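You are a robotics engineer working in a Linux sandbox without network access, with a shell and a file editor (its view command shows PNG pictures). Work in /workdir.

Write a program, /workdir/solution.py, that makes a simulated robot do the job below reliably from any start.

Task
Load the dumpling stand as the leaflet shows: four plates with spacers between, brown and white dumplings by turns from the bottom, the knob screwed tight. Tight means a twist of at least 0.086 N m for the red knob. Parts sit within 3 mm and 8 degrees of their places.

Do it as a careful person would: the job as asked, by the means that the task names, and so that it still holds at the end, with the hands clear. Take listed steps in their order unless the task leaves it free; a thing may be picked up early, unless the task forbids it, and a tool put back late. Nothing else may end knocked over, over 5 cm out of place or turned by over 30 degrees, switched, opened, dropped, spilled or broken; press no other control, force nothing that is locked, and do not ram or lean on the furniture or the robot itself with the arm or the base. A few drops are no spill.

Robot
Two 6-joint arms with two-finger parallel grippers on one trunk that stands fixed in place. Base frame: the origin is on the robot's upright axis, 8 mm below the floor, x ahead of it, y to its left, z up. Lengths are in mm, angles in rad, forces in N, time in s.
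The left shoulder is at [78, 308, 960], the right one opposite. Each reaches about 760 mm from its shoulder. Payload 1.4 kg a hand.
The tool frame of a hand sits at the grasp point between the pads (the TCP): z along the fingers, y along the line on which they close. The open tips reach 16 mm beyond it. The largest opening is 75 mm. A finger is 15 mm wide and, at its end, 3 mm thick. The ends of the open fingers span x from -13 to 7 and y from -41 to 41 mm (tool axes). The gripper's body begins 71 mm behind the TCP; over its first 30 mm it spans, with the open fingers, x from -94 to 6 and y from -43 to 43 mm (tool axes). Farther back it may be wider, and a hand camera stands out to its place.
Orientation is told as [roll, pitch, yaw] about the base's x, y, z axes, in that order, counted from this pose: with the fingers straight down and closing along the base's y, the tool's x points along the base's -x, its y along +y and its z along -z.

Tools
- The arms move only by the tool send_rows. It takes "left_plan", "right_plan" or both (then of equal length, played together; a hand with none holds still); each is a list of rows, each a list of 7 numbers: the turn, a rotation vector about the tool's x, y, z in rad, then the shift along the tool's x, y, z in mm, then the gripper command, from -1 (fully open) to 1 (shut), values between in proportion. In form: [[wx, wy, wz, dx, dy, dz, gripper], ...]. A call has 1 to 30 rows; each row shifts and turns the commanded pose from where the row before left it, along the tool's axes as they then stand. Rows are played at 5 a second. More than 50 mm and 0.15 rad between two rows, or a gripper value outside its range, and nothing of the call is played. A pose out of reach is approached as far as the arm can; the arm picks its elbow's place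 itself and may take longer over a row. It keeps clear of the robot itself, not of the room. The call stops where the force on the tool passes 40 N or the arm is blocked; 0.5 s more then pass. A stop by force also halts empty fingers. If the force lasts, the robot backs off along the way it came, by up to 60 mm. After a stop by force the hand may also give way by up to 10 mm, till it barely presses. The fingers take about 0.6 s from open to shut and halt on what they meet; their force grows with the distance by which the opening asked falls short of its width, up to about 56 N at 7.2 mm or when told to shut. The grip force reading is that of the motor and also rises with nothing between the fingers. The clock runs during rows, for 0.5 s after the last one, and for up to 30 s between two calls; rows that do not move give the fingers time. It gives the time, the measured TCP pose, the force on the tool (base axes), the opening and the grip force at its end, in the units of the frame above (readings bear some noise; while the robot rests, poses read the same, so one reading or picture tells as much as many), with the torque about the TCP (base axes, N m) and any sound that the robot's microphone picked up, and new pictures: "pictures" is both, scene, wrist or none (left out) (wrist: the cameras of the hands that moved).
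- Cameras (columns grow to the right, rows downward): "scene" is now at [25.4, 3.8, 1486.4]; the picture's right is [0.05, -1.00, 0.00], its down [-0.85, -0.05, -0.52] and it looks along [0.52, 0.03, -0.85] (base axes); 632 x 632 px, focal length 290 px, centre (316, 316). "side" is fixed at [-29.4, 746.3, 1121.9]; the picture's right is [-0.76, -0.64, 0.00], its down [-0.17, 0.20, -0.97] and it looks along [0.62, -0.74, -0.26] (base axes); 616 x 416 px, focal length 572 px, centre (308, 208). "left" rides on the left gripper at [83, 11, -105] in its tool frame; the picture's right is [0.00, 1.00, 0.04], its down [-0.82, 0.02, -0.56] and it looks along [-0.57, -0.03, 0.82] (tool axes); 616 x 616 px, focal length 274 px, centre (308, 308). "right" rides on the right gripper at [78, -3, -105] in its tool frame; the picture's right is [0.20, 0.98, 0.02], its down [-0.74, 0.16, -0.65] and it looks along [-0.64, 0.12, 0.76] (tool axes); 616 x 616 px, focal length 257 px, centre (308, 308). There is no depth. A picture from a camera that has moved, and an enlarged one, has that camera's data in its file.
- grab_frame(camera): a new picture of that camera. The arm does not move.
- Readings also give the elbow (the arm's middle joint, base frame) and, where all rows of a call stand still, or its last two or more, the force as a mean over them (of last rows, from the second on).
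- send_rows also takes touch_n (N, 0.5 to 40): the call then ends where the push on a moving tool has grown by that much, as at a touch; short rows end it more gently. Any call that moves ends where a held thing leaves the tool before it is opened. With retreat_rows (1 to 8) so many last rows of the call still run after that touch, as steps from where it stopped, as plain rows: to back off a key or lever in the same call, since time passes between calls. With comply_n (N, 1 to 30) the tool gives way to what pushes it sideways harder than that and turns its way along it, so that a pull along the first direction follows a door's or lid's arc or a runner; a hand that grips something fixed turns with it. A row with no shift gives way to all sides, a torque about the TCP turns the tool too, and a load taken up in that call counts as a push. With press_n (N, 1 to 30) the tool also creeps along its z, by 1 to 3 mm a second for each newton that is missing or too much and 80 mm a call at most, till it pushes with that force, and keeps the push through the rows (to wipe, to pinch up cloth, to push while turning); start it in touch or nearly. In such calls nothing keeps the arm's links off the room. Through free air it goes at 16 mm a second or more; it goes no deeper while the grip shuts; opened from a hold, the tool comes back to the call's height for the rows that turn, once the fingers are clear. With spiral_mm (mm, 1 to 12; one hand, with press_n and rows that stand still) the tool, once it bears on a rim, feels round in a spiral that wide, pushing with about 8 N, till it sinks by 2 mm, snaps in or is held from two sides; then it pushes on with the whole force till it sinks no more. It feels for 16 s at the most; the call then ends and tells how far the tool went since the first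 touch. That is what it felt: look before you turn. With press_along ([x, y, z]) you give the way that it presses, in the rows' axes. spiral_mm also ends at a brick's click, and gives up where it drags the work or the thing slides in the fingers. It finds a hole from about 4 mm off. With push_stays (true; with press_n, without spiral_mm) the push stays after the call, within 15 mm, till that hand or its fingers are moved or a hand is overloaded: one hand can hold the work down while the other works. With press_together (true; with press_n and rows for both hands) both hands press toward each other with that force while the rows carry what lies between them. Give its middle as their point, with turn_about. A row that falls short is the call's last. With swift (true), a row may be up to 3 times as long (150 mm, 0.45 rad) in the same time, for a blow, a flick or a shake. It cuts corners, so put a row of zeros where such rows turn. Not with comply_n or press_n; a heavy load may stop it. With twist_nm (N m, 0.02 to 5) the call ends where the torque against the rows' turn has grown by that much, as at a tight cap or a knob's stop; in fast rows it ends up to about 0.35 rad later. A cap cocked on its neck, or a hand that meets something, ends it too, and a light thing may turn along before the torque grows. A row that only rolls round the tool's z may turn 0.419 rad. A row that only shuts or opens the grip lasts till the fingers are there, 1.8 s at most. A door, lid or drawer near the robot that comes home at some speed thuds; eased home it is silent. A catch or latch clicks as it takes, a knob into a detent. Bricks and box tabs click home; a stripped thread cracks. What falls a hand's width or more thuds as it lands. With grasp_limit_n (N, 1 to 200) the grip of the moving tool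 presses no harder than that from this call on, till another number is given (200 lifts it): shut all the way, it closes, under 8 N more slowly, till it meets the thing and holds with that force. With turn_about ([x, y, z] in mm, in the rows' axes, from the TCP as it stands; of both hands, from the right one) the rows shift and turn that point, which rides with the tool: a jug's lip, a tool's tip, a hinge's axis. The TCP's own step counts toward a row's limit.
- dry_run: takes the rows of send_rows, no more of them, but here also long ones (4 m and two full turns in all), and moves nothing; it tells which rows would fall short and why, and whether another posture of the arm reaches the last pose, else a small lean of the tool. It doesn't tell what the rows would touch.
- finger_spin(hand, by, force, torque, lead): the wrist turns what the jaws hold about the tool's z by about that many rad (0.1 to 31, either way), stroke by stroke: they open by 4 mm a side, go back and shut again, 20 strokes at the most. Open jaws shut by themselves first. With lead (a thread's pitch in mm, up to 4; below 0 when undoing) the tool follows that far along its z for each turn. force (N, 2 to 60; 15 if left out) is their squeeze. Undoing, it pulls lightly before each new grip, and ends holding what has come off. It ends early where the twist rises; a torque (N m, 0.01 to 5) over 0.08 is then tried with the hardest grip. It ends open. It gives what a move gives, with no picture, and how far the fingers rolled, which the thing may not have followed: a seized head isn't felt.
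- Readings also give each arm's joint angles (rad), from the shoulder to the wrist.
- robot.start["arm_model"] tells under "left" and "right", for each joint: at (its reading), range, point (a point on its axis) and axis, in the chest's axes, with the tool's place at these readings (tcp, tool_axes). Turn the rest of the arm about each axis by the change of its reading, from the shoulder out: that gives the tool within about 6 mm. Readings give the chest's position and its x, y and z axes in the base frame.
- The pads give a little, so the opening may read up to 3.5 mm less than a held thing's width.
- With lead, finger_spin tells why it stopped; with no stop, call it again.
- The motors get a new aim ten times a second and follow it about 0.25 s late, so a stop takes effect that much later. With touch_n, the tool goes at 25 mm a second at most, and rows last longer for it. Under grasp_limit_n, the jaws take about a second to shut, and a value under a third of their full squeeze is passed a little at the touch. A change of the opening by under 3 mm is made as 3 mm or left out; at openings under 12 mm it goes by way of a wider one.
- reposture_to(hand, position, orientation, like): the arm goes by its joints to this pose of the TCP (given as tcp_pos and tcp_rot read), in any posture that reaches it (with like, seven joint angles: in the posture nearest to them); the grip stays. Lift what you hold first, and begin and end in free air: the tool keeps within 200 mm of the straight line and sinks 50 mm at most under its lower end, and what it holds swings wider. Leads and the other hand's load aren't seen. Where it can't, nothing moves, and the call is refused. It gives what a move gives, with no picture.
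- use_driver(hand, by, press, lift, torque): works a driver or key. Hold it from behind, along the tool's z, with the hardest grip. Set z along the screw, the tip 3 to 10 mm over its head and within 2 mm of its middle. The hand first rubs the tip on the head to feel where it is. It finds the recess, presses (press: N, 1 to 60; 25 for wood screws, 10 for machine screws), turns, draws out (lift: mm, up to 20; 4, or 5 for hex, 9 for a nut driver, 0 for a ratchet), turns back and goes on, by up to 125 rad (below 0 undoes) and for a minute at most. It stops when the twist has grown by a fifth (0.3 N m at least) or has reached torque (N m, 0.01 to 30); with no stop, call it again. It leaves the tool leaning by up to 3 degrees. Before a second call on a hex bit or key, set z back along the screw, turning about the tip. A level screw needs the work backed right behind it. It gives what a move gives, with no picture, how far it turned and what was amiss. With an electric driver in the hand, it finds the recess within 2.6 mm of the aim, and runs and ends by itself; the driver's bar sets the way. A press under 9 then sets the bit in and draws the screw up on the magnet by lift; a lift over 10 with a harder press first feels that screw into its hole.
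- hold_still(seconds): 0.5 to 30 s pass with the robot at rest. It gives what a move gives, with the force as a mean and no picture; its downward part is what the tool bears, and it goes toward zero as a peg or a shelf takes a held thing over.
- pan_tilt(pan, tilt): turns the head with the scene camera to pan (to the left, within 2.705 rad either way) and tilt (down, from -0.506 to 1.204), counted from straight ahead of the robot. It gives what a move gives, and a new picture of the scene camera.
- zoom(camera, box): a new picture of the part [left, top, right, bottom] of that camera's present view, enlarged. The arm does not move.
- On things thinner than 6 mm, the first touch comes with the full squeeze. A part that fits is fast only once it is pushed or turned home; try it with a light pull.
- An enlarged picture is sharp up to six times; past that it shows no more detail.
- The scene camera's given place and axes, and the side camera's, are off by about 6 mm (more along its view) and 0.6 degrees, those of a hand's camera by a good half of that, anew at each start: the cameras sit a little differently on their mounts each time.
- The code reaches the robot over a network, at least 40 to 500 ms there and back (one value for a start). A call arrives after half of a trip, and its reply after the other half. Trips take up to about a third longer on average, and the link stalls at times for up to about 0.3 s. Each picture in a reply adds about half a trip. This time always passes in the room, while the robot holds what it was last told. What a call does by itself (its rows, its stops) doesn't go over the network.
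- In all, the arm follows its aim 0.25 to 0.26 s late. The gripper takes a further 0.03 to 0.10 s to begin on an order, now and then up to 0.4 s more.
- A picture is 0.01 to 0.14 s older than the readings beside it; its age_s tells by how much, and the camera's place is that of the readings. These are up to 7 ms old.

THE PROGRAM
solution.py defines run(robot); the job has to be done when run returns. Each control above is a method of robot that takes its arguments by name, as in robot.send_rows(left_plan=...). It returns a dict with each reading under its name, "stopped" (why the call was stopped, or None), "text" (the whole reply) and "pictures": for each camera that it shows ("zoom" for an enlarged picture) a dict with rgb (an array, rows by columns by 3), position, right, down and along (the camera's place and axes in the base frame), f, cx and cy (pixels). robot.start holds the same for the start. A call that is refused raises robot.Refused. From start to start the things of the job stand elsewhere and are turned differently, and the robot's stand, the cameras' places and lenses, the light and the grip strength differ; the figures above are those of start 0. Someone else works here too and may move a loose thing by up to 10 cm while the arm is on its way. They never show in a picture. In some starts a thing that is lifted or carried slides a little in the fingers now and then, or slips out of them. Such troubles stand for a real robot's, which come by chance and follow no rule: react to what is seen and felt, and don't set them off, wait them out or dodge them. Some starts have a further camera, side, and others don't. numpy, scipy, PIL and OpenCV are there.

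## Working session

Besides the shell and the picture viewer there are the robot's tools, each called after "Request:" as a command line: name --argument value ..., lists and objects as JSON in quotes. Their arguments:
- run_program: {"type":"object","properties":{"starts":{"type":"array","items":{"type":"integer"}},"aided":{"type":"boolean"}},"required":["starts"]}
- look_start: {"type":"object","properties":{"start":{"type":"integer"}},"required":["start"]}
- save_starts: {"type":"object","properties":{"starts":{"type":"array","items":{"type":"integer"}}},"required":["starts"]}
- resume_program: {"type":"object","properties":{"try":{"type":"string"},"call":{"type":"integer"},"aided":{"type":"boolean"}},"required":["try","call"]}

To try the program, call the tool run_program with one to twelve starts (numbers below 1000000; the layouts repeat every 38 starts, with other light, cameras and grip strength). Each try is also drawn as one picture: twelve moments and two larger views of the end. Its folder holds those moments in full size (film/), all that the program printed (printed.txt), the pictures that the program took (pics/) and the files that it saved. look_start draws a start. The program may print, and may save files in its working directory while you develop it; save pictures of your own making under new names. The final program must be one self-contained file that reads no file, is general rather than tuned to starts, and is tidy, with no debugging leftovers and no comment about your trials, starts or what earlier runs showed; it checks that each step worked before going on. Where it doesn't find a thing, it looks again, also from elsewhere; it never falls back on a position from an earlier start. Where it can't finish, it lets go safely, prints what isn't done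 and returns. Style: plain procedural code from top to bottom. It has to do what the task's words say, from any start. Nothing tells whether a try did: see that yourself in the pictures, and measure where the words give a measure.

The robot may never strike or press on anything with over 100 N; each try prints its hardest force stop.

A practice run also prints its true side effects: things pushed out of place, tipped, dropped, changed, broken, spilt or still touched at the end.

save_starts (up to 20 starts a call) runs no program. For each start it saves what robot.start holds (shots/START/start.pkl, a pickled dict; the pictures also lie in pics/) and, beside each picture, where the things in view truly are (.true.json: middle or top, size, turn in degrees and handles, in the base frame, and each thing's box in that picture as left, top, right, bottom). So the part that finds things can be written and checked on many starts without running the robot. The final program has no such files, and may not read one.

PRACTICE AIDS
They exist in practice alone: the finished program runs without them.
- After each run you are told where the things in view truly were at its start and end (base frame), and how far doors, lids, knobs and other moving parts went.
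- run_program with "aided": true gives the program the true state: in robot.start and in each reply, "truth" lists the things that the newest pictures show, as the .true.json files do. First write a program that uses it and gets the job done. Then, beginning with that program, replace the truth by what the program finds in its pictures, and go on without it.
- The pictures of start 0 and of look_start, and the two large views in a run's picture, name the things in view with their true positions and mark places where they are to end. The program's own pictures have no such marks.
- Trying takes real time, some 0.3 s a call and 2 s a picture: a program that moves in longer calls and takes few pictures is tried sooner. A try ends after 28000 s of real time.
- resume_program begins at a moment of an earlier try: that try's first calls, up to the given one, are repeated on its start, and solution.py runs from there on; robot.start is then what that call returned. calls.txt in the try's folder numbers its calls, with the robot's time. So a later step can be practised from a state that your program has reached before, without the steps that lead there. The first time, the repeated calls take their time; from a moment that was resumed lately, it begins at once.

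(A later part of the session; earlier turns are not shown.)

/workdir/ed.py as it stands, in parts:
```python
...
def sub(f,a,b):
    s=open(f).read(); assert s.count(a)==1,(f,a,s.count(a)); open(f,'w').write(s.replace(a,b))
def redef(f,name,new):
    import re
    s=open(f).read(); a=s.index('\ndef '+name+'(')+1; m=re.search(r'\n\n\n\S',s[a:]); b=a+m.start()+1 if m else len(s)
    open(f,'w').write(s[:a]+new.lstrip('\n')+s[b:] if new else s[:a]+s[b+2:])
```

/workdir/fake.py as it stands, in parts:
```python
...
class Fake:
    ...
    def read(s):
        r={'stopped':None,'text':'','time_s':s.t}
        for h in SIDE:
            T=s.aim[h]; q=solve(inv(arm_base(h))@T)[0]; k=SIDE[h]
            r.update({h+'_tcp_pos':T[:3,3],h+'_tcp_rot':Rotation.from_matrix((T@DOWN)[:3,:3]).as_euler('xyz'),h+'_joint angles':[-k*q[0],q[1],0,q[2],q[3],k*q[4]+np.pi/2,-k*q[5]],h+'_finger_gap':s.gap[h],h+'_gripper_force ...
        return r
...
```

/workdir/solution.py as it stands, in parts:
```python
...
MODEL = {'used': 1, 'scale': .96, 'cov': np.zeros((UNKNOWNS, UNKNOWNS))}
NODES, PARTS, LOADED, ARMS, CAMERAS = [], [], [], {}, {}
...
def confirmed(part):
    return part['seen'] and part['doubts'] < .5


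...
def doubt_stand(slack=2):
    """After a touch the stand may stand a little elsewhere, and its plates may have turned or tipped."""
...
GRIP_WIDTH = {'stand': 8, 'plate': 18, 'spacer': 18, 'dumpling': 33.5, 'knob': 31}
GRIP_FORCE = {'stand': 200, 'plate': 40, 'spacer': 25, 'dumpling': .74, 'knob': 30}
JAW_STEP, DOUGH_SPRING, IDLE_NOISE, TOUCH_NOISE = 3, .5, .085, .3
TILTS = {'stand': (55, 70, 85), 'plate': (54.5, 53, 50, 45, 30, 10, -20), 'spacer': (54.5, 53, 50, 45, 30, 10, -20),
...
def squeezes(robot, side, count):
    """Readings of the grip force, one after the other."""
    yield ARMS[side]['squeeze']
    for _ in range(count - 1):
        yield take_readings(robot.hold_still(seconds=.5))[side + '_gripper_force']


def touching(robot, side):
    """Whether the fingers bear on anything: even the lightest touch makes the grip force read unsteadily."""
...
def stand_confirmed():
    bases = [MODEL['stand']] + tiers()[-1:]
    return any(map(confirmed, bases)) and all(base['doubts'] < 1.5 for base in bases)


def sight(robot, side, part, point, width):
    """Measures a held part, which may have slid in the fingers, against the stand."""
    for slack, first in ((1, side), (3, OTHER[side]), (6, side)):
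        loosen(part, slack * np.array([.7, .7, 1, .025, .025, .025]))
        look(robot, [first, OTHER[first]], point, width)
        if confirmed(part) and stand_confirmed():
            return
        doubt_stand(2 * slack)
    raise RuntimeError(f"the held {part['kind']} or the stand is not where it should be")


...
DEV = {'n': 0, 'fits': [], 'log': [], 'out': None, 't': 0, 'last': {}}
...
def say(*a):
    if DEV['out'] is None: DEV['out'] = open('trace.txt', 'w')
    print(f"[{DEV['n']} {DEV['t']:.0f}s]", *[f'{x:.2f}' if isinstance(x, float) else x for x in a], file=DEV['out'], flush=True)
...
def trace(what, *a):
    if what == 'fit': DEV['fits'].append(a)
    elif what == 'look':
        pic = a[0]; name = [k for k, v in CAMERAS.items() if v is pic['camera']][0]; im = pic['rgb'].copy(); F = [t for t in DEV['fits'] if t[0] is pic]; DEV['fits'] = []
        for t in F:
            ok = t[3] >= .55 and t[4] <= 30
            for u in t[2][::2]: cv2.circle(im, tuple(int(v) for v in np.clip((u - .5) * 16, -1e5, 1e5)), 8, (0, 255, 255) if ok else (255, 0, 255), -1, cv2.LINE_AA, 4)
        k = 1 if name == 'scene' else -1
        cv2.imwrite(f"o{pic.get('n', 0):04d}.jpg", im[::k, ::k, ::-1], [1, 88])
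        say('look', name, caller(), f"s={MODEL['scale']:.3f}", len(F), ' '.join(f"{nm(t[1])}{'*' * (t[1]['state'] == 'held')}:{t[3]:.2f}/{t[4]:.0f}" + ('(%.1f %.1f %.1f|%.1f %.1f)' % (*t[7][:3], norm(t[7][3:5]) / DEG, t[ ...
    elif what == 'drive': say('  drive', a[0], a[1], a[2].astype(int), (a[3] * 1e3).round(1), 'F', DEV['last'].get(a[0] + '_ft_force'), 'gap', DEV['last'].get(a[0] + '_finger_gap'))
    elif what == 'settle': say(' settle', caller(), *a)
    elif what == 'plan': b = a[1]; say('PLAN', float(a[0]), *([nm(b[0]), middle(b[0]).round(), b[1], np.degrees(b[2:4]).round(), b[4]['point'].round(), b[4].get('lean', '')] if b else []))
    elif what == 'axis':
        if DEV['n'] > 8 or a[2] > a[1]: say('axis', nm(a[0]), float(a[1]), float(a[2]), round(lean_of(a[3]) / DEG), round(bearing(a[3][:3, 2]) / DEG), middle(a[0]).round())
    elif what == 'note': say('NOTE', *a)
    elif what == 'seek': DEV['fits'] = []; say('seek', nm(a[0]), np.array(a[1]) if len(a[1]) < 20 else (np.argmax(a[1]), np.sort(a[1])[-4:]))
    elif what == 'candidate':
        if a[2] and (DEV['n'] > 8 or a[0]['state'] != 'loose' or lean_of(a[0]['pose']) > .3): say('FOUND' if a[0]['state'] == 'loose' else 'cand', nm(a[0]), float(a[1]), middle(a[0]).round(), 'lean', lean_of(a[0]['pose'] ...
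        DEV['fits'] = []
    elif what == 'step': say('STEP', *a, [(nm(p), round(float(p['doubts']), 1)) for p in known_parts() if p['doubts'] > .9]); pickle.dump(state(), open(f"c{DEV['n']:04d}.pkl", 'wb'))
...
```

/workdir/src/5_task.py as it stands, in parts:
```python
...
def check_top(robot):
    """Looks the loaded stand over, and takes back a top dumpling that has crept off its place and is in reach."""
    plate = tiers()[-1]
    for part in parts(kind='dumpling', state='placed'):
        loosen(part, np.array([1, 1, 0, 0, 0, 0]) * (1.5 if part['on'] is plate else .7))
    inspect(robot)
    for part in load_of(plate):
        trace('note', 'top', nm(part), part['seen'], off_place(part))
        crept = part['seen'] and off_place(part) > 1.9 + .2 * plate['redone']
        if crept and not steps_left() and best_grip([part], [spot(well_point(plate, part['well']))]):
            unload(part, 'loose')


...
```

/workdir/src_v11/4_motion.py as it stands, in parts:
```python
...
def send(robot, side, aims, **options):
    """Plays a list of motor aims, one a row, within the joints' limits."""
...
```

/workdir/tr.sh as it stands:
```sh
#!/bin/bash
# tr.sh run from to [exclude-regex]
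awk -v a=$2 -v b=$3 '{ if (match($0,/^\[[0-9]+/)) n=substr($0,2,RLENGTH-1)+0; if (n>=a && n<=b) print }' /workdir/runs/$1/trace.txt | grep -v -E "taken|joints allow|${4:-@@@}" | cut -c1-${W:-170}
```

View /tmp/a.png

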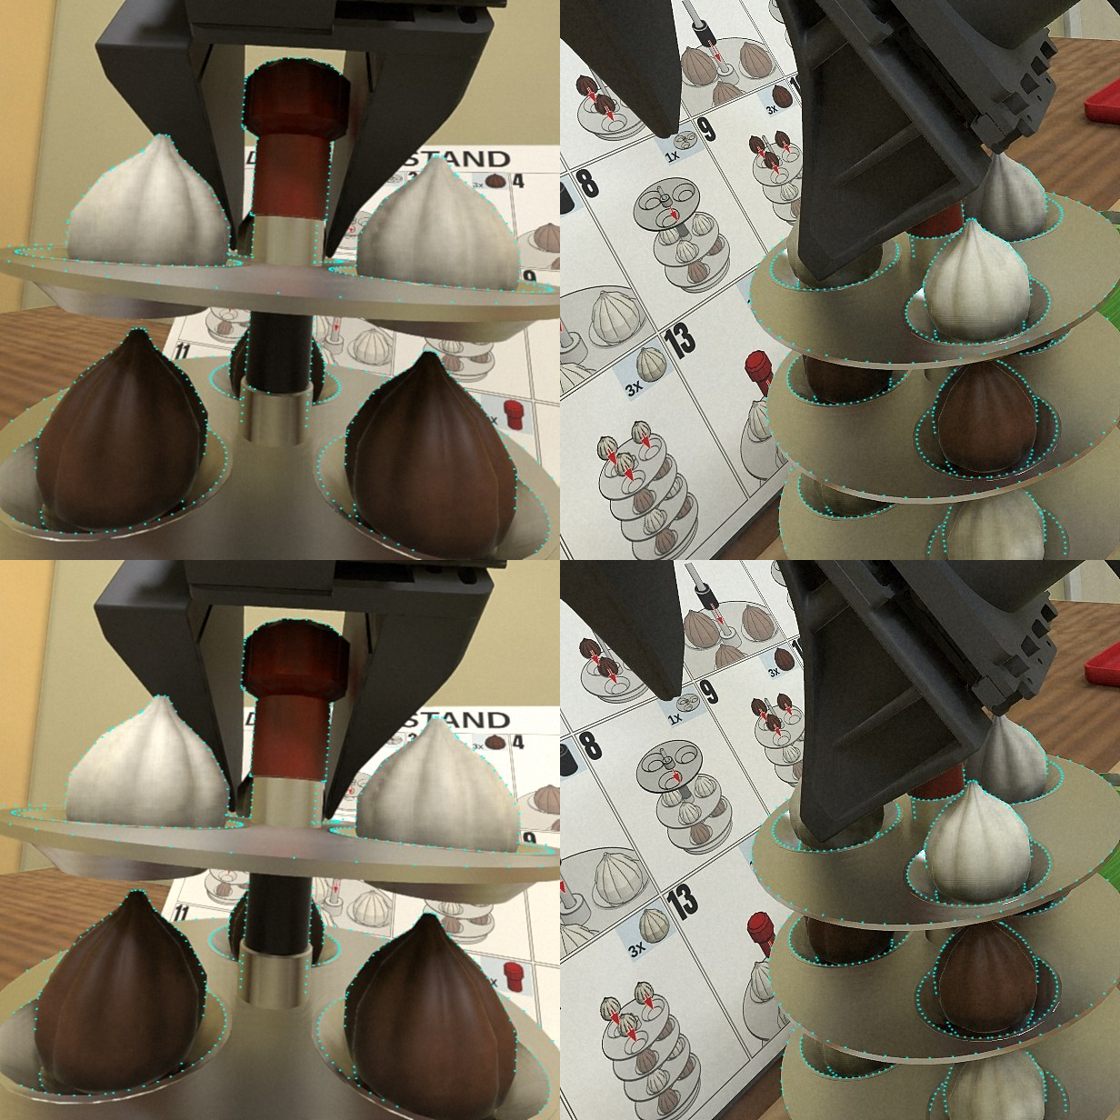

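```bash
cd /workdir && W=150 ./tr.sh 066_start154 1100 1175 "settle|drive|survey<" | head -30; for r in 038 039 040 042 043 045 046 047 048 049; do d=$(ls -d runs/${r}_*); echo "== $d"; head -c 500 $d/printed.txt; grep NOTE $d/trace.txt | head -4 | cut -c1-200; done
```

```text
[1104 1765s] NOTE TROUBLE the fingers did not get hold of the dumpling 
[1104 1765s] STEP 11 dumpling brown []
[1120 1800s] PLAN 33.72 br8 [ 357. -459.  757.] right [-48.  45.] [436. -86. 849.] 0.00
[1122 1807s] look right behold<pick s=0.971 3 
[1123 1807s] axis br8 0.97 0.97 1 26 [ 358. -459.  757.]
[1126 1812s] look right behold<pick s=0.971 3 
[1133 1822s] NOTE touch 2.50 -5.67
[1141 1833s] NOTE squeeze -0.40 [np.float64(0.775)]
[1147 1841s] NOTE touch -0.50 -5.66
[1147 1841s] NOTE TROUBLE the dumpling has slipped out 
[1147 1841s] STEP 11 dumpling brown []
[1154 1850s] NOTE touch -0.50 -5.66
[1163 1864s] axis br8 0.68 0.68 0 0 [ 355. -458.  758.]
[1163 1864s] FOUND br8 0.48 [ 356. -458.  757.] lean 4.85 0.98
[1167 1883s] PLAN 34.99 br8 [ 356. -458.  757.] right [-48.  45.] [436. -86. 849.] 0.00
[1169 1890s] look right behold<pick s=0.971 3 
[1170 1890s] axis br8 1.23 1.23 5 -50 [ 356. -459.  757.]
[1173 1895s] look right behold<pick s=0.971 3 
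== runs/038_start18
C1 0 n 13 -3/2.5x3 2/0.1x1 3/0.1x5 4/0.1x2 5/0.1x2 | rest 1.8 3.2
C1 1 n 19 -3/2.0x1 2/0.1x7 3/0.0x4 4/0.1x7 | rest 1.8 2.6
C1 2 n 50 2/0.0x15 3/0.1x20 4/0.1x15 | rest 3.8 1.9
C1 3 n 11 2/0.0x4 3/0.1x1 4/0.1x6 | rest 3.8 2.8
C1 4 n 50 2/0.1x19 3/0.1x16 4/0.1x15 | rest 2.7 2.8
C1 5 n 50 2/0.0x20 3/0.1x16 4/0.1x14 | rest 1.9 2.1
== runs/039_start18
C1 0 n 8 -12/1.2x1 -10/4.8x1 -9/2.4x3!1 -8/2.2x1!1 -7/1.2x2!1 | rest -5.3 -5.2
C1 1 n 10 -9/2.9x1!1 -8/2.1x1 -4/3.1x5!2 -3/2.1x2!1 -2/1.5x1 | rest -0.7 -0.8
== runs/040_start18
C3 (1.9, 1.4, 1.4, 1.4) n 8 -4/1.1x2 -3/1.0x3 1/0.0x1 3/0.0x1 4/0.1x1 | rest -0.5 -2.2
C3 (1.9, 0.9, 1.4, 1.4) n 8 -5/0.5x1 -4/1.6x1 -3/1.2x2 -2/1.7x1 -1/0.0x1 0/0.1x2 | rest -0.5 -1.1
C3 (1.9, 1.9, 1.9, 1.9) n 7 -5/3.7x1 -4/2.4x1 -3/1.7x2 2/0.0x3 | rest -0.4 2.4
C3 (1.9, 1.4, 1.4, 1.41) n 6 -4/1.1x2 -3/2.7x1 -2/1.6x1 0/1.5x1 3/0.1x1 | rest 0.2 -0.6
C3 (1.9, 0.3, 1.4, 1.4) n 20 -5/1.8x1 -3/0.6x2 1/0.2x1 2/0.0x5 3/0.1x10 4/0.2x1 | rest 2.4 3.0
== runs/042_start18
[114 188s] NOTE squeeze 2.64 [0.0, 0.1, 0.1]
[120 195s] NOTE squeeze -0.16 [0.4, 0.6, 0.7, 0.4, 1.0, 0.4]
[124 199s] NOTE squeeze 1.74 [0.1, 0.1, 0.0]
[130 206s] NOTE squeeze -1.06 [0.9, 1.0, 1.1, 0.6, 1.2, 1.7]
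== runs/043_start18
[267 414s] NOTE gap 17.90 17.84 33.90
[269 416s] NOTE hold 6.86 [-33.59  -1.  ] tilt 52.95
[284 434s] NOTE dip -15.53 [-0.52  0.59]
[285 437s] NOTE forced 150.15
== runs/045_start47
Not sure: a brown dumpling may be out of its place.
[988 1442s] NOTE gap 6.60 7.71 52.10
[1028 1496s] NOTE squeeze 2.76 [0.1, 0.0, 0.0]
[1034 1503s] NOTE squeeze -0.24 [1.3, 0.6, 0.6, 0.5, 1.2, 1.4]
[1040 1511s] NOTE squeeze -0.24 [1.4, 0.8, 1.3, 1.0, 0.6, 0.3]
== runs/046_start47
[987 1444s] NOTE squeeze 2.56 [0.1, 0.0, 0.0]
[993 1451s] NOTE squeeze -0.44 [0.1, 0.0, 0.4, 0.9, 0.3, 0.5]
[997 1456s] NOTE squeeze 1.66 [0.1, 0.0, 0.0]
[1003 1463s] NOTE squeeze -1.14 [0.3, 0.8, 0.3, 0.7, 0.1, 0.7]
== runs/047_start47
[1052 1544s] NOTE squeeze 2.77 [0.1, 0.1, 0.1]
[1058 1552s] NOTE squeeze -0.03 [0.4, 0.5, 0.8, 0.7, 0.4, 0.9]
[1062 1556s] NOTE squeeze 1.87 [0.0, 0.2, 0.0]
[1068 1564s] NOTE squeeze -0.93 [1.2, 1.2, 1.2, 1.7, 0.9, 1.1]
== runs/048_start47
[987 1444s] NOTE squeeze 2.56 [0.1, 0.0, 0.1]
[993 1451s] NOTE squeeze -0.34 [0.7, 0.7, 0.9, 1.0, 1.1, 0.7]
[1000 1460s] NOTE squeeze 1.66 [0.1, 0.3, 0.2, 0.0, 0.2, 0.1]
[1006 1467s] NOTE squeeze -1.04 [1.6, 0.7, 1.4, 1.4, 1.7, 1.0]
== runs/049_start47
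[784 1157s] NOTE gap 16.00 17.34 24.80
[813 1216s] NOTE gap 15.70 17.34 25.60
[815 1218s] NOTE hold 7.25 [-34.93   0.72] tilt 78.42
[824 1230s] NOTE dip -2.60 [ 1.14 -2.39]
```

```bash
cd /workdir && cat > /tmp/e.py <<'E'
from ed import *
redef(K,'pinch','''def squeezing(robot, side, force):
    """Whether the grip force is above a value. The nearer it is, the more readings that takes."""
    excess = 0
    for reading in squeezes(robot, side, 24):
        excess += reading - force
        trace('reading', reading)
        if abs(excess) > 5 * TOUCH_NOISE:
            break
    trace('squeeze', ARMS[side]['gap'] - 34.5 * MODEL['scale'])
    return excess > 0


def pinch(robot, side, width):
    """Takes a soft part by one least step of the jaws. It begins just clear of the part, as else it would dent it."""
    arm = ARMS[side]
    rest = [arm['q'] + arm['sag']] * 3

    def ask(gap):
        arm['grip'] = 1 - gap / 37.5
        with contextlib.suppress(RuntimeError):
            send(robot, side, rest, grasp_limit_n=200)

    begin, force, tried = width + 3.8, GRIP_FORCE['dumpling'], False
    for _ in range(9):
        ask(begin + JAW_STEP)
        ask(arm['gap'] - .72 * JAW_STEP)
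        if touching(robot, side):
            begin, force = arm['gap'] + 1, force * (.75 if tried else 1)
        else:
            begin, tried = arm['gap'] - .9, True
            ask(arm['gap'] - .72 * JAW_STEP)
            if squeezing(robot, side, force):
                return True
    return False
''')
sub(K,"'dumpling': .74","'dumpling': .75")
sub(K,"JAW_STEP, DOUGH_SPRING, IDLE_NOISE, TOUCH_NOISE = 3, .5,","JAW_STEP, IDLE_NOISE, TOUCH_NOISE = 3,")
sub(K,"""        if confirmed(part) and stand_confirmed():
            return
        doubt_stand(2 * slack)""","""        covered = part['kind'] == 'dumpling' and not part['doubts']
        if (confirmed(part) or covered) and stand_confirmed():
            return
        doubt_stand(2 * slack)""")
sub(D,"    elif what == 'note':","""    elif what == 'reading': DEV.setdefault('rd', []).append(a[0])
    elif what == 'squeeze': rd = DEV.pop('rd'); say('NOTE', 'squeeze', a[0], [round(float(np.mean(rd)), 3)], len(rd))
    elif what == 'note':""")
E
PYTHONPATH=. python3 /tmp/e.py; sed -n '/^def look/,$p' src/4_motion.py; ./mk.sh; python3 -c "import ast;ast.parse(open('solution.py').read())"; grep -h "NOTE dip" runs/066*/trace.txt | sed -e 's/[][]/ /g' | awk '{n++; if ($5>-5) f++; d=sqrt($6*$6+$7*$7); s+=d} END{print n,f,s/n}'; python3 fin3.py 066 | tail -4 | cut -c1-200; grep -h "NOTE top" runs/06[56]*/trace.txt | awk '$7>1.6{printf "%s ",$7}'; rm -rf src_v12; cp -r src src_v12
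```

```text
def look(robot, names, point=None, width=0):
    """Fits the model to a new picture from each of these cameras, and marks the parts that they show."""
    for part in PARTS:
        part['seen'] = False
    for name in names:
        study(snap(robot, name, point, width))
85 4 0.941498
066_start175 8
066_start177 6 (-1, 2)(0.1 -2.1 T0.0 z9.3 n11)
066_start179 8
62 [-0.15  0.01  0.05  9.21] [0.51 0.71 0.21 0.34] [1.2 1.3 1.3 1.4 1.4 1.5 1.5 1.8 2.  2.1]
1.70 2.80 3.09 3.16 3.39 2.07 1.63 1.73 1.84 1.73 1.91 1.71 1.75 2.41 1.77 
```

```bash
cd /workdir && sed -i "s/off_place(part) > 1.9 + .2 \* plate/off_place(part) > 2.1 + .15 * plate/" src/5_task.py && ./mk.sh && grep -c "2.1 + .15" solution.py
```

```text
1
```

Request:
run_program --starts '[153,155,157,159,161,163,165,167,171,173,176,178]' --aided true

```text
start 153: the program ran to its end; ended at 2718 s after 1594 calls; force stops 0; side effects: none; picture: runs/067_start153/film.png
truly, at the start (base frame, mm): stand foot middle [526.0, 123.0, 845.0], turned -94.0 degrees; steamer plate middle [543.0, 274.0, 760.0], turned 68.0 degrees; brown dumpling middle [559.0, -248.0, 770.0], turned 108.0 degrees; brown dumpling middle [514.0, -272.0, 770.0], turned 69.0 degrees; brown dumpling middle [439.0, -274.0, 770.0], turned -62.0 degrees; black spacer middle [411.0, 139.0, 759.0], turned -2.0 degrees; steamer plate middle [549.0, 441.0, 760.0], turned -148.0 degrees; white dumpling middle [568.0, -130.0, 770.0], turned 152.0 degrees; white dumpling middle [496.0, -123.0, 770.0], turned -76.0 degrees; white dumpling middle [442.0, -148.0, 770.0], turned -79.0 degrees; black spacer middle [405.0, 89.0, 759.0], turned 153.0 degrees; steamer plate middle [392.0, 272.0, 760.0], turned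 -178.0 degrees; brown dumpling middle [561.0, -188.0, 770.0], turned -134.0 degrees; brown dumpling middle [495.0, -196.0, 770.0], turned 145.0 degrees; brown dumpling middle [450.0, -211.0, 770.0], turned -108.0 degrees; black spacer middle [403.0, 28.0, 759.0], turned 63.0 degrees
truly, at the end (base frame, mm): stand foot middle [526.0, 124.0, 845.0], turned -99.0 degrees; steamer plate middle [526.0, 124.0, 869.0], turned -115.0 degrees; brown dumpling middle [529.0, 85.0, 879.0], turned -179.0 degrees; brown dumpling middle [532.0, 84.0, 787.0], turned 128.0 degrees; brown dumpling middle [557.0, 148.0, 787.0], turned 172.0 degrees; black spacer middle [527.0, 125.0, 846.0], turned 1.0 degrees; steamer plate middle [527.0, 124.0, 823.0], turned 7.0 degrees; white dumpling middle [558.0, 149.0, 924.0], turned 44.0 degrees; white dumpling middle [490.0, 140.0, 833.0], turned -81.0 degrees; white dumpling middle [531.0, 85.0, 833.0], turned -42.0 degrees; black spacer middle [527.0, 125.0, 892.0], turned 159.0 degrees; steamer plate middle [526.0, 124.0, 915.0], turned 8.0 degrees; brown dumpling middle [491.0, 142.0, 879.0], turned -121.0 degrees; brown dumpling middle [558.0, 147.0, 879.0], turned 31.0 degrees; brown dumpling middle [489.0, 139.0, 787.0], turned -121.0 degrees; black spacer middle [526.0, 125.0, 800.0], turned 52.0 degrees

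start 155: the program ran to its end; ended at 2208 s after 1537 calls; force stops 0; side effects: none; picture: runs/067_start155/film.png
truly, at the start (base frame, mm): stand foot middle [574.0, 96.0, 842.0], turned -89.0 degrees; steamer plate middle [621.0, 251.0, 759.0], turned -27.0 degrees; brown dumpling middle [452.0, -69.0, 769.0], turned -175.0 degrees; brown dumpling middle [527.0, -76.0, 769.0], turned 7.0 degrees; brown dumpling middle [572.0, -54.0, 769.0], turned -66.0 degrees; black spacer middle [457.0, 132.0, 758.0], turned -126.0 degrees; steamer plate middle [616.0, 400.0, 759.0], turned 75.0 degrees; white dumpling middle [470.0, -216.0, 769.0], turned -13.0 degrees; white dumpling middle [525.0, -211.0, 769.0], turned 117.0 degrees; white dumpling middle [603.0, -185.0, 769.0], turned 131.0 degrees; black spacer middle [466.0, 69.0, 758.0], turned -91.0 degrees; steamer plate middle [456.0, 242.0, 759.0], turned -168.0 degrees; brown dumpling middle [451.0, -135.0, 769.0], turned 117.0 degrees; brown dumpling middle [534.0, -149.0, 769.0], turned 70.0 degrees; brown dumpling middle [598.0, -135.0, 769.0], turned 171.0 degrees; black spacer middle [457.0, 20.0, 758.0], turned -124.0 degrees
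truly, at the end (base frame, mm): stand foot middle [577.0, 104.0, 842.0], turned -102.0 degrees; steamer plate middle [577.0, 105.0, 865.0], turned -130.0 degrees; brown dumpling middle [613.0, 117.0, 875.0], turned 38.0 degrees; brown dumpling middle [570.0, 66.0, 786.0], turned 21.0 degrees; brown dumpling middle [571.0, 67.0, 875.0], turned -70.0 degrees; black spacer middle [577.0, 105.0, 799.0], turned -146.0 degrees; steamer plate middle [576.0, 104.0, 910.0], turned -129.0 degrees; white dumpling middle [613.0, 118.0, 830.0], turned -144.0 degrees; white dumpling middle [569.0, 67.0, 830.0], turned 146.0 degrees; white dumpling middle [613.0, 116.0, 919.0], turned -4.0 degrees; black spacer middle [577.0, 105.0, 888.0], turned -130.0 degrees; steamer plate middle [576.0, 105.0, 777.0], turned -9.0 degrees; brown dumpling middle [546.0, 129.0, 786.0], turned 81.0 degrees; brown dumpling middle [613.0, 117.0, 786.0], turned -73.0 degrees; brown dumpling middle [548.0, 129.0, 875.0], turned 140.0 degrees; black spacer middle [577.0, 105.0, 843.0], turned -140.0 degrees

start 157: the program ran to its end; ended at 2189 s after 1670 calls; force stops 0; side effects: none; picture: runs/067_start157/film.png
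truly, at the start (base frame, mm): stand foot middle [534.0, 130.0, 845.0], turned -159.0 degrees; steamer plate middle [563.0, 328.0, 765.0], turned -11.0 degrees; brown dumpling middle [598.0, -237.0, 775.0], turned 37.0 degrees; brown dumpling middle [548.0, -256.0, 775.0], turned 43.0 degrees; brown dumpling middle [478.0, -242.0, 775.0], turned 83.0 degrees; black spacer middle [416.0, 182.0, 764.0], turned 36.0 degrees; steamer plate middle [533.0, 470.0, 765.0], turned 174.0 degrees; white dumpling middle [603.0, -97.0, 775.0], turned 151.0 degrees; white dumpling middle [531.0, -94.0, 775.0], turned -60.0 degrees; white dumpling middle [474.0, -104.0, 775.0], turned 131.0 degrees; black spacer middle [442.0, 130.0, 764.0], turned -129.0 degrees; steamer plate middle [400.0, 308.0, 765.0], turned -128.0 degrees; brown dumpling middle [616.0, -177.0, 775.0], turned 174.0 degrees; brown dumpling middle [546.0, -176.0, 775.0], turned -178.0 degrees; brown dumpling middle [464.0, -179.0, 775.0], turned -31.0 degrees; black spacer middle [447.0, 62.0, 764.0], turned -180.0 degrees
truly, at the end (base frame, mm): stand foot middle [533.0, 135.0, 845.0], turned -169.0 degrees; steamer plate middle [534.0, 134.0, 910.0], turned -116.0 degrees; brown dumpling middle [532.0, 96.0, 876.0], turned 45.0 degrees; brown dumpling middle [566.0, 151.0, 876.0], turned -56.0 degrees; brown dumpling middle [565.0, 153.0, 791.0], turned -35.0 degrees; black spacer middle [534.0, 135.0, 846.0], turned 9.0 degrees; steamer plate middle [533.0, 134.0, 825.0], turned -1.0 degrees; white dumpling middle [565.0, 154.0, 919.0], turned 33.0 degrees; white dumpling middle [535.0, 97.0, 919.0], turned -36.0 degrees; white dumpling middle [533.0, 97.0, 834.0], turned 153.0 degrees; black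 spacer middle [534.0, 135.0, 803.0], turned -129.0 degrees; steamer plate middle [533.0, 134.0, 868.0], turned 118.0 degrees; brown dumpling middle [503.0, 153.0, 876.0], turned -176.0 degrees; brown dumpling middle [534.0, 97.0, 791.0], turned -133.0 degrees; brown dumpling middle [501.0, 152.0, 791.0], turned -41.0 degrees; black spacer middle [534.0, 135.0, 889.0], turned 147.0 degrees

start 159: the program ran to its end; ended at 2000 s after 1463 calls; force stops 0; side effects: none; picture: runs/067_start159/film.png
truly, at the start (base frame, mm): stand foot middle [591.0, -19.0, 840.0], turned -97.0 degrees; steamer plate middle [603.0, 211.0, 758.0], turned -111.0 degrees; brown dumpling middle [422.0, -307.0, 768.0], turned 144.0 degrees; brown dumpling middle [424.0, -234.0, 768.0], turned 46.0 degrees; brown dumpling middle [411.0, -179.0, 768.0], turned -20.0 degrees; black spacer middle [434.0, 86.0, 757.0], turned 39.0 degrees; steamer plate middle [586.0, 371.0, 758.0], turned -60.0 degrees; white dumpling middle [526.0, -300.0, 768.0], turned 83.0 degrees; white dumpling middle [546.0, -241.0, 768.0], turned 94.0 degrees; white dumpling middle [534.0, -194.0, 768.0], turned 5.0 degrees; black spacer middle [448.0, 24.0, 757.0], turned 83.0 degrees; steamer plate middle [432.0, 200.0, 758.0], turned 127.0 degrees; brown dumpling middle [474.0, -310.0, 768.0], turned -141.0 degrees; brown dumpling middle [479.0, -228.0, 768.0], turned -147.0 degrees; brown dumpling middle [492.0, -170.0, 768.0], turned 59.0 degrees; black spacer middle [440.0, -40.0, 757.0], turned 143.0 degrees
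truly, at the end (base frame, mm): stand foot middle [590.0, -17.0, 840.0], turned -105.0 degrees; steamer plate middle [590.0, -17.0, 819.0], turned 107.0 degrees; brown dumpling middle [580.0, -54.0, 872.0], turned -172.0 degrees; brown dumpling middle [562.0, 8.0, 784.0], turned 38.0 degrees; brown dumpling middle [626.0, -6.0, 872.0], turned -163.0 degrees; black spacer middle [590.0, -16.0, 797.0], turned 24.0 degrees; steamer plate middle [590.0, -17.0, 863.0], turned 106.0 degrees; white dumpling middle [626.0, -4.0, 916.0], turned -33.0 degrees; white dumpling middle [584.0, -56.0, 916.0], turned 120.0 degrees; white dumpling middle [561.0, 7.0, 916.0], turned 53.0 degrees; black spacer middle [590.0, -17.0, 885.0], turned 40.0 degrees; steamer plate middle [590.0, -18.0, 775.0], turned -12.0 degrees; brown dumpling middle [627.0, -5.0, 784.0], turned 106.0 degrees; brown dumpling middle [582.0, -55.0, 784.0], turned -89.0 degrees; brown dumpling middle [562.0, 9.0, 872.0], turned 41.0 degrees; black spacer middle [590.0, -17.0, 841.0], turned 129.0 degrees

start 161: the program ran to its end; ended at 1857 s after 1389 calls; force stops 0; side effects: none; picture: runs/067_start161/film.png
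truly, at the start (base frame, mm): stand foot middle [538.0, -32.0, 841.0], turned -112.0 degrees; steamer plate middle [598.0, 114.0, 758.0], turned 76.0 degrees; brown dumpling middle [415.0, -216.0, 768.0], turned 82.0 degrees; brown dumpling middle [492.0, -206.0, 768.0], turned -39.0 degrees; brown dumpling middle [554.0, -221.0, 768.0], turned -141.0 degrees; black spacer middle [438.0, 16.0, 757.0], turned -146.0 degrees; steamer plate middle [598.0, 263.0, 758.0], turned -156.0 degrees; white dumpling middle [398.0, -326.0, 768.0], turned -59.0 degrees; white dumpling middle [466.0, -347.0, 768.0], turned -143.0 degrees; white dumpling middle [516.0, -356.0, 768.0], turned -175.0 degrees; black spacer middle [430.0, -52.0, 757.0], turned -152.0 degrees; steamer plate middle [435.0, 128.0, 758.0], turned 119.0 degrees; brown dumpling middle [399.0, -278.0, 768.0], turned 125.0 degrees; brown dumpling middle [476.0, -275.0, 768.0], turned -137.0 degrees; brown dumpling middle [546.0, -283.0, 768.0], turned -9.0 degrees; black spacer middle [427.0, -97.0, 757.0], turned -59.0 degrees
truly, at the end (base frame, mm): stand foot middle [534.0, -31.0, 841.0], turned -118.0 degrees; steamer plate middle [534.0, -31.0, 864.0], turned -136.0 degrees; brown dumpling middle [525.0, -70.0, 784.0], turned 118.0 degrees; brown dumpling middle [571.0, -19.0, 784.0], turned -180.0 degrees; brown dumpling middle [507.0, -3.0, 873.0], turned -146.0 degrees; black spacer middle [534.0, -31.0, 797.0], turned -168.0 degrees; steamer plate middle [534.0, -31.0, 909.0], turned -14.0 degrees; white dumpling middle [524.0, -69.0, 918.0], turned -16.0 degrees; white dumpling middle [505.0, -5.0, 829.0], turned -133.0 degrees; white dumpling middle [506.0, -5.0, 918.0], turned -174.0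 degrees; black spacer middle [535.0, -31.0, 842.0], turned -130.0 degrees; steamer plate middle [534.0, -31.0, 775.0], turned -12.0 degrees; brown dumpling middle [524.0, -67.0, 873.0], turned -153.0 degrees; brown dumpling middle [505.0, -7.0, 784.0], turned -142.0 degrees; brown dumpling middle [572.0, -20.0, 873.0], turned -106.0 degrees; black spacer middle [534.0, -31.0, 886.0], turned -91.0 degrees

start 163: the program ran to its end; ended at 2410 s after 1678 calls; force stops 0; side effects: none; picture: runs/067_start163/film.png
truly, at the start (base frame, mm): stand foot middle [539.0, -97.0, 836.0], turned -98.0 degrees; steamer plate middle [543.0, 88.0, 754.0], turned 48.0 degrees; brown dumpling middle [479.0, -413.0, 765.0], turned -31.0 degrees; brown dumpling middle [418.0, -395.0, 765.0], turned -117.0 degrees; brown dumpling middle [356.0, -407.0, 765.0], turned 65.0 degrees; black spacer middle [380.0, -20.0, 753.0], turned 141.0 degrees; steamer plate middle [548.0, 253.0, 754.0], turned -119.0 degrees; white dumpling middle [513.0, -299.0, 765.0], turned 121.0 degrees; white dumpling middle [443.0, -295.0, 765.0], turned 36.0 degrees; white dumpling middle [364.0, -272.0, 765.0], turned 89.0 degrees; black spacer middle [370.0, -67.0, 753.0], turned 131.0 degrees; steamer plate middle [395.0, 99.0, 754.0], turned 104.0 degrees; brown dumpling middle [494.0, -368.0, 765.0], turned -155.0 degrees; brown dumpling middle [439.0, -349.0, 765.0], turned -138.0 degrees; brown dumpling middle [384.0, -335.0, 765.0], turned 64.0 degrees; black spacer middle [372.0, -120.0, 753.0], turned -107.0 degrees
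truly, at the end (base frame, mm): stand foot middle [539.0, -91.0, 836.0], turned -105.0 degrees; steamer plate middle [539.0, -91.0, 815.0], turned -137.0 degrees; brown dumpling middle [512.0, -65.0, 868.0], turned -60.0 degrees; brown dumpling middle [575.0, -82.0, 780.0], turned 113.0 degrees; brown dumpling middle [528.0, -128.0, 780.0], turned 166.0 degrees; black spacer middle [540.0, -91.0, 793.0], turned 111.0 degrees; steamer plate middle [539.0, -91.0, 859.0], turned 105.0 degrees; white dumpling middle [574.0, -82.0, 912.0], turned -3.0 degrees; white dumpling middle [514.0, -64.0, 824.0], turned 18.0 degrees; white dumpling middle [530.0, -127.0, 912.0], turned 163.0 degrees; black spacer middle [540.0, -91.0, 837.0], turned 127.0 degrees; steamer plate middle [539.0, -92.0, 771.0], turned -16.0 degrees; brown dumpling middle [528.0, -127.0, 868.0], turned -138.0 degrees; brown dumpling middle [512.0, -66.0, 780.0], turned -161.0 degrees; brown dumpling middle [576.0, -81.0, 868.0], turned -86.0 degrees; black spacer middle [539.0, -92.0, 881.0], turned -147.0 degrees

start 165: the program ran to its end; ended at 2146 s after 1658 calls; force stops 0; side effects: none; picture: runs/067_start165/film.png
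truly, at the start (base frame, mm): stand foot middle [565.0, -111.0, 843.0], turned -9.0 degrees; steamer plate middle [630.0, 83.0, 760.0], turned 122.0 degrees; brown dumpling middle [554.0, -428.0, 771.0], turned -126.0 degrees; brown dumpling middle [491.0, -422.0, 771.0], turned -16.0 degrees; brown dumpling middle [431.0, -437.0, 771.0], turned -147.0 degrees; black spacer middle [475.0, -42.0, 759.0], turned -178.0 degrees; steamer plate middle [663.0, 227.0, 760.0], turned 122.0 degrees; white dumpling middle [563.0, -304.0, 771.0], turned -29.0 degrees; white dumpling middle [497.0, -304.0, 771.0], turned -124.0 degrees; white dumpling middle [419.0, -303.0, 771.0], turned 17.0 degrees; black spacer middle [467.0, -74.0, 759.0], turned 134.0 degrees; steamer plate middle [471.0, 86.0, 760.0], turned -12.0 degrees; brown dumpling middle [554.0, -364.0, 771.0], turned 136.0 degrees; brown dumpling middle [495.0, -361.0, 771.0], turned 26.0 degrees; brown dumpling middle [431.0, -349.0, 771.0], turned 160.0 degrees; black spacer middle [454.0, -134.0, 759.0], turned -58.0 degrees
truly, at the end (base frame, mm): stand foot middle [563.0, -113.0, 843.0], turned -17.0 degrees; steamer plate middle [563.0, -113.0, 822.0], turned -19.0 degrees; brown dumpling middle [602.0, -107.0, 877.0], turned 124.0 degrees; brown dumpling middle [601.0, -107.0, 787.0], turned -130.0 degrees; brown dumpling middle [550.0, -150.0, 787.0], turned -79.0 degrees; black spacer middle [563.0, -113.0, 845.0], turned 166.0 degrees; steamer plate middle [563.0, -112.0, 867.0], turned -22.0 degrees; white dumpling middle [538.0, -83.0, 921.0], turned -33.0 degrees; white dumpling middle [538.0, -84.0, 832.0], turned -130.0 degrees; white dumpling middle [601.0, -106.0, 921.0], turned -103.0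 degrees; black spacer middle [563.0, -112.0, 800.0], turned 94.0 degrees; steamer plate middle [563.0, -113.0, 778.0], turned -140.0 degrees; brown dumpling middle [539.0, -82.0, 877.0], turned 119.0 degrees; brown dumpling middle [537.0, -83.0, 787.0], turned 11.0 degrees; brown dumpling middle [548.0, -149.0, 877.0], turned -116.0 degrees; black spacer middle [563.0, -112.0, 890.0], turned -22.0 degrees

start 167: the program ran to its end; ended at 2122 s after 1623 calls; force stops 0; side effects: none; picture: runs/067_start167/film.png
truly, at the start (base frame, mm): stand foot middle [594.0, -73.0, 846.0], turned 86.0 degrees; steamer plate middle [620.0, 110.0, 765.0], turned -101.0 degrees; brown dumpling middle [638.0, -412.0, 776.0], turned -132.0 degrees; brown dumpling middle [572.0, -405.0, 776.0], turned -171.0 degrees; brown dumpling middle [514.0, -425.0, 776.0], turned -148.0 degrees; black spacer middle [473.0, -22.0, 764.0], turned 22.0 degrees; steamer plate middle [594.0, 281.0, 765.0], turned -157.0 degrees; white dumpling middle [634.0, -277.0, 776.0], turned -130.0 degrees; white dumpling middle [574.0, -282.0, 776.0], turned -109.0 degrees; white dumpling middle [507.0, -286.0, 776.0], turned 101.0 degrees; black spacer middle [493.0, -79.0, 764.0], turned -67.0 degrees; steamer plate middle [466.0, 114.0, 765.0], turned -71.0 degrees; brown dumpling middle [620.0, -346.0, 776.0], turned -22.0 degrees; brown dumpling middle [573.0, -340.0, 776.0], turned -86.0 degrees; brown dumpling middle [505.0, -339.0, 776.0], turned -112.0 degrees; black spacer middle [493.0, -130.0, 764.0], turned 1.0 degrees
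truly, at the end (base frame, mm): stand foot middle [588.0, -64.0, 846.0], turned 68.0 degrees; steamer plate middle [588.0, -65.0, 826.0], turned 95.0 degrees; brown dumpling middle [568.0, -33.0, 878.0], turned -116.0 degrees; brown dumpling middle [572.0, -99.0, 791.0], turned -117.0 degrees; brown dumpling middle [567.0, -33.0, 791.0], turned -154.0 degrees; black spacer middle [589.0, -64.0, 847.0], turned -35.0 degrees; steamer plate middle [588.0, -64.0, 912.0], turned 95.0 degrees; white dumpling middle [565.0, -34.0, 921.0], turned -145.0 degrees; white dumpling middle [626.0, -61.0, 835.0], turned 117.0 degrees; white dumpling middle [624.0, -61.0, 921.0], turned -32.0 degrees; black spacer middle [589.0, -64.0, 804.0], turned -92.0 degrees; steamer plate middle [588.0, -64.0, 869.0], turned 92.0 degrees; brown dumpling middle [571.0, -97.0, 878.0], turned 11.0 degrees; brown dumpling middle [626.0, -61.0, 791.0], turned 145.0 degrees; brown dumpling middle [626.0, -61.0, 878.0], turned 114.0 degrees; black spacer middle [589.0, -64.0, 890.0], turned -42.0 degrees

start 171: the program ran to its end; ended at 2438 s after 1678 calls; force stops 0; side effects: none; picture: runs/067_start171/film.png
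truly, at the start (base frame, mm): stand foot middle [512.0, 56.0, 830.0], turned -69.0 degrees; steamer plate middle [492.0, 257.0, 750.0], turned -9.0 degrees; brown dumpling middle [422.0, -87.0, 760.0], turned 103.0 degrees; brown dumpling middle [504.0, -74.0, 760.0], turned -60.0 degrees; brown dumpling middle [554.0, -58.0, 760.0], turned -112.0 degrees; black spacer middle [367.0, 84.0, 749.0], turned 61.0 degrees; steamer plate middle [460.0, 402.0, 750.0], turned -121.0 degrees; white dumpling middle [442.0, -220.0, 760.0], turned 40.0 degrees; white dumpling middle [506.0, -219.0, 760.0], turned 15.0 degrees; white dumpling middle [583.0, -197.0, 760.0], turned -168.0 degrees; black spacer middle [388.0, 49.0, 749.0], turned 69.0 degrees; steamer plate middle [346.0, 214.0, 750.0], turned 41.0 degrees; brown dumpling middle [447.0, -147.0, 760.0], turned -156.0 degrees; brown dumpling middle [496.0, -149.0, 760.0], turned 14.0 degrees; brown dumpling middle [565.0, -130.0, 760.0], turned 131.0 degrees; black spacer middle [413.0, -8.0, 749.0], turned -65.0 degrees
truly, at the end (base frame, mm): stand foot middle [513.0, 64.0, 830.0], turned -82.0 degrees; steamer plate middle [513.0, 64.0, 809.0], turned -128.0 degrees; brown dumpling middle [510.0, 26.0, 775.0], turned 114.0 degrees; brown dumpling middle [547.0, 80.0, 775.0], turned 156.0 degrees; brown dumpling middle [484.0, 86.0, 861.0], turned -143.0 degrees; black spacer middle [513.0, 64.0, 831.0], turned 63.0 degrees; steamer plate middle [513.0, 64.0, 767.0], turned 115.0 degrees; white dumpling middle [483.0, 87.0, 818.0], turned 25.0 degrees; white dumpling middle [507.0, 28.0, 818.0], turned 45.0 degrees; white dumpling middle [482.0, 83.0, 904.0], turned -161.0 degrees; black spacer middle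 [513.0, 65.0, 788.0], turned 72.0 degrees; steamer plate middle [513.0, 64.0, 895.0], turned -123.0 degrees; brown dumpling middle [482.0, 85.0, 775.0], turned -179.0 degrees; brown dumpling middle [547.0, 79.0, 861.0], turned -123.0 degrees; brown dumpling middle [507.0, 28.0, 861.0], turned 142.0 degrees; black spacer middle [513.0, 64.0, 874.0], turned -64.0 degrees

start 173: the program ran to its end; ended at 2630 s after 1615 calls; force stops 0; side effects: none; picture: runs/067_start173/film.png
truly, at the start (base frame, mm): stand foot middle [515.0, -98.0, 840.0], turned -101.0 degrees; steamer plate middle [589.0, 66.0, 761.0], turned 20.0 degrees; brown dumpling middle [430.0, -431.0, 771.0], turned 120.0 degrees; brown dumpling middle [372.0, -405.0, 771.0], turned 10.0 degrees; brown dumpling middle [308.0, -367.0, 771.0], turned -47.0 degrees; black spacer middle [414.0, -28.0, 760.0], turned -137.0 degrees; steamer plate middle [619.0, 209.0, 761.0], turned -65.0 degrees; white dumpling middle [466.0, -297.0, 771.0], turned 106.0 degrees; white dumpling middle [410.0, -288.0, 771.0], turned 149.0 degrees; white dumpling middle [369.0, -264.0, 771.0], turned 108.0 degrees; black spacer middle [398.0, -82.0, 760.0], turned -48.0 degrees; steamer plate middle [436.0, 83.0, 761.0], turned -111.0 degrees; brown dumpling middle [434.0, -362.0, 771.0], turned 176.0 degrees; brown dumpling middle [392.0, -332.0, 771.0], turned -88.0 degrees; brown dumpling middle [324.0, -319.0, 771.0], turned 160.0 degrees; black spacer middle [401.0, -126.0, 760.0], turned -106.0 degrees
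truly, at the end (base frame, mm): stand foot middle [513.0, -90.0, 840.0], turned -117.0 degrees; steamer plate middle [513.0, -90.0, 820.0], turned -144.0 degrees; brown dumpling middle [491.0, -61.0, 786.0], turned 91.0 degrees; brown dumpling middle [498.0, -123.0, 786.0], turned 92.0 degrees; brown dumpling middle [498.0, -124.0, 872.0], turned 58.0 degrees; black spacer middle [514.0, -90.0, 799.0], turned -173.0 degrees; steamer plate middle [513.0, -91.0, 906.0], turned 97.0 degrees; white dumpling middle [550.0, -86.0, 915.0], turned -23.0 degrees; white dumpling middle [490.0, -61.0, 915.0], turned 135.0 degrees; white dumpling middle [499.0, -126.0, 915.0], turned 94.0 degrees; black spacer middle [514.0, -90.0, 842.0], turned -69.0 degrees; steamer plate middle [513.0, -91.0, 777.0], turned 95.0 degrees; brown dumpling middle [550.0, -88.0, 786.0], turned 30.0 degrees; brown dumpling middle [550.0, -86.0, 872.0], turned 93.0 degrees; brown dumpling middle [493.0, -59.0, 872.0], turned -158.0 degrees; black spacer middle [514.0, -90.0, 885.0], turned -151.0 degrees

start 176: the program ran to its end; ended at 2544 s after 1567 calls; force stops 0; side effects: none; picture: runs/067_start176/film.png
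truly, at the start (base frame, mm): stand foot middle [425.0, -97.0, 844.0], turned -110.0 degrees; steamer plate middle [501.0, 61.0, 764.0], turned -146.0 degrees; brown dumpling middle [454.0, -441.0, 774.0], turned -140.0 degrees; brown dumpling middle [388.0, -421.0, 774.0], turned -110.0 degrees; brown dumpling middle [336.0, -417.0, 774.0], turned -109.0 degrees; black spacer middle [343.0, -41.0, 763.0], turned 134.0 degrees; steamer plate middle [513.0, 214.0, 764.0], turned 68.0 degrees; white dumpling middle [456.0, -290.0, 774.0], turned -90.0 degrees; white dumpling middle [390.0, -287.0, 774.0], turned -64.0 degrees; white dumpling middle [338.0, -293.0, 774.0], turned -85.0 degrees; black spacer middle [340.0, -86.0, 763.0], turned -106.0 degrees; steamer plate middle [358.0, 68.0, 764.0], turned 5.0 degrees; brown dumpling middle [450.0, -375.0, 774.0], turned -22.0 degrees; brown dumpling middle [390.0, -370.0, 774.0], turned 57.0 degrees; brown dumpling middle [324.0, -368.0, 774.0], turned 24.0 degrees; black spacer middle [329.0, -147.0, 763.0], turned 27.0 degrees
truly, at the end (base frame, mm): stand foot middle [437.0, -90.0, 844.0], turned -110.0 degrees; steamer plate middle [437.0, -90.0, 910.0], turned 119.0 degrees; brown dumpling middle [470.0, -73.0, 876.0], turned 122.0 degrees; brown dumpling middle [435.0, -128.0, 790.0], turned -28.0 degrees; brown dumpling middle [404.0, -71.0, 876.0], turned -37.0 degrees; black spacer middle [438.0, -90.0, 846.0], turned 129.0 degrees; steamer plate middle [437.0, -91.0, 867.0], turned -122.0 degrees; white dumpling middle [471.0, -73.0, 833.0], turned 135.0 degrees; white dumpling middle [433.0, -127.0, 833.0], turned -35.0 degrees; white dumpling middle [436.0, -127.0, 919.0], turned -93.0 degrees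; black spacer middle [438.0, -90.0, 803.0], turned -85.0 degrees; steamer plate middle [437.0, -91.0, 781.0], turned -123.0 degrees; brown dumpling middle [470.0, -75.0, 790.0], turned -106.0 degrees; brown dumpling middle [406.0, -71.0, 790.0], turned 112.0 degrees; brown dumpling middle [435.0, -129.0, 876.0], turned 128.0 degrees; black spacer middle [438.0, -90.0, 889.0], turned -32.0 degrees

start 178: the program ran to its end; ended at 2445 s after 1457 calls; force stops 0; side effects: none; picture: runs/067_start178/film.png
truly, at the start (base frame, mm): stand foot middle [539.0, 117.0, 833.0], turned -84.0 degrees; steamer plate middle [557.0, 322.0, 753.0], turned -110.0 degrees; brown dumpling middle [630.0, -219.0, 763.0], turned 70.0 degrees; brown dumpling middle [572.0, -243.0, 763.0], turned 8.0 degrees; brown dumpling middle [514.0, -252.0, 763.0], turned 64.0 degrees; black spacer middle [416.0, 169.0, 752.0], turned -106.0 degrees; steamer plate middle [509.0, 466.0, 753.0], turned 53.0 degrees; white dumpling middle [605.0, -98.0, 763.0], turned -41.0 degrees; white dumpling middle [560.0, -118.0, 763.0], turned -43.0 degrees; white dumpling middle [504.0, -130.0, 763.0], turned 172.0 degrees; black spacer middle [435.0, 114.0, 752.0], turned -168.0 degrees; steamer plate middle [394.0, 272.0, 753.0], turned 125.0 degrees; brown dumpling middle [633.0, -160.0, 763.0], turned -4.0 degrees; brown dumpling middle [572.0, -183.0, 763.0], turned -51.0 degrees; brown dumpling middle [496.0, -182.0, 763.0], turned 143.0 degrees; black spacer middle [483.0, 48.0, 752.0], turned 45.0 degrees
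truly, at the end (base frame, mm): stand foot middle [547.0, 138.0, 833.0], turned -110.0 degrees; steamer plate middle [547.0, 138.0, 813.0], turned 102.0 degrees; brown dumpling middle [520.0, 164.0, 865.0], turned 39.0 degrees; brown dumpling middle [536.0, 103.0, 865.0], turned 43.0 degrees; brown dumpling middle [583.0, 149.0, 865.0], turned -54.0 degrees; black spacer middle [547.0, 138.0, 878.0], turned -128.0 degrees; steamer plate middle [547.0, 138.0, 856.0], turned -135.0 degrees; white dumpling middle [537.0, 102.0, 908.0], turned -60.0 degrees; white dumpling middle [522.0, 167.0, 822.0], turned -67.0 degrees; white dumpling middle [582.0, 149.0, 908.0], turned 34.0 degrees; black spacer middle [547.0, 139.0, 835.0], turned 165.0 degrees; steamer plate middle [547.0, 138.0, 770.0], turned -16.0 degrees; brown dumpling middle [537.0, 103.0, 779.0], turned 16.0 degrees; brown dumpling middle [521.0, 165.0, 779.0], turned -66.0 degrees; brown dumpling middle [583.0, 148.0, 779.0], turned 2.0 degrees; black spacer middle [547.0, 139.0, 792.0], turned 17.0 degrees
```

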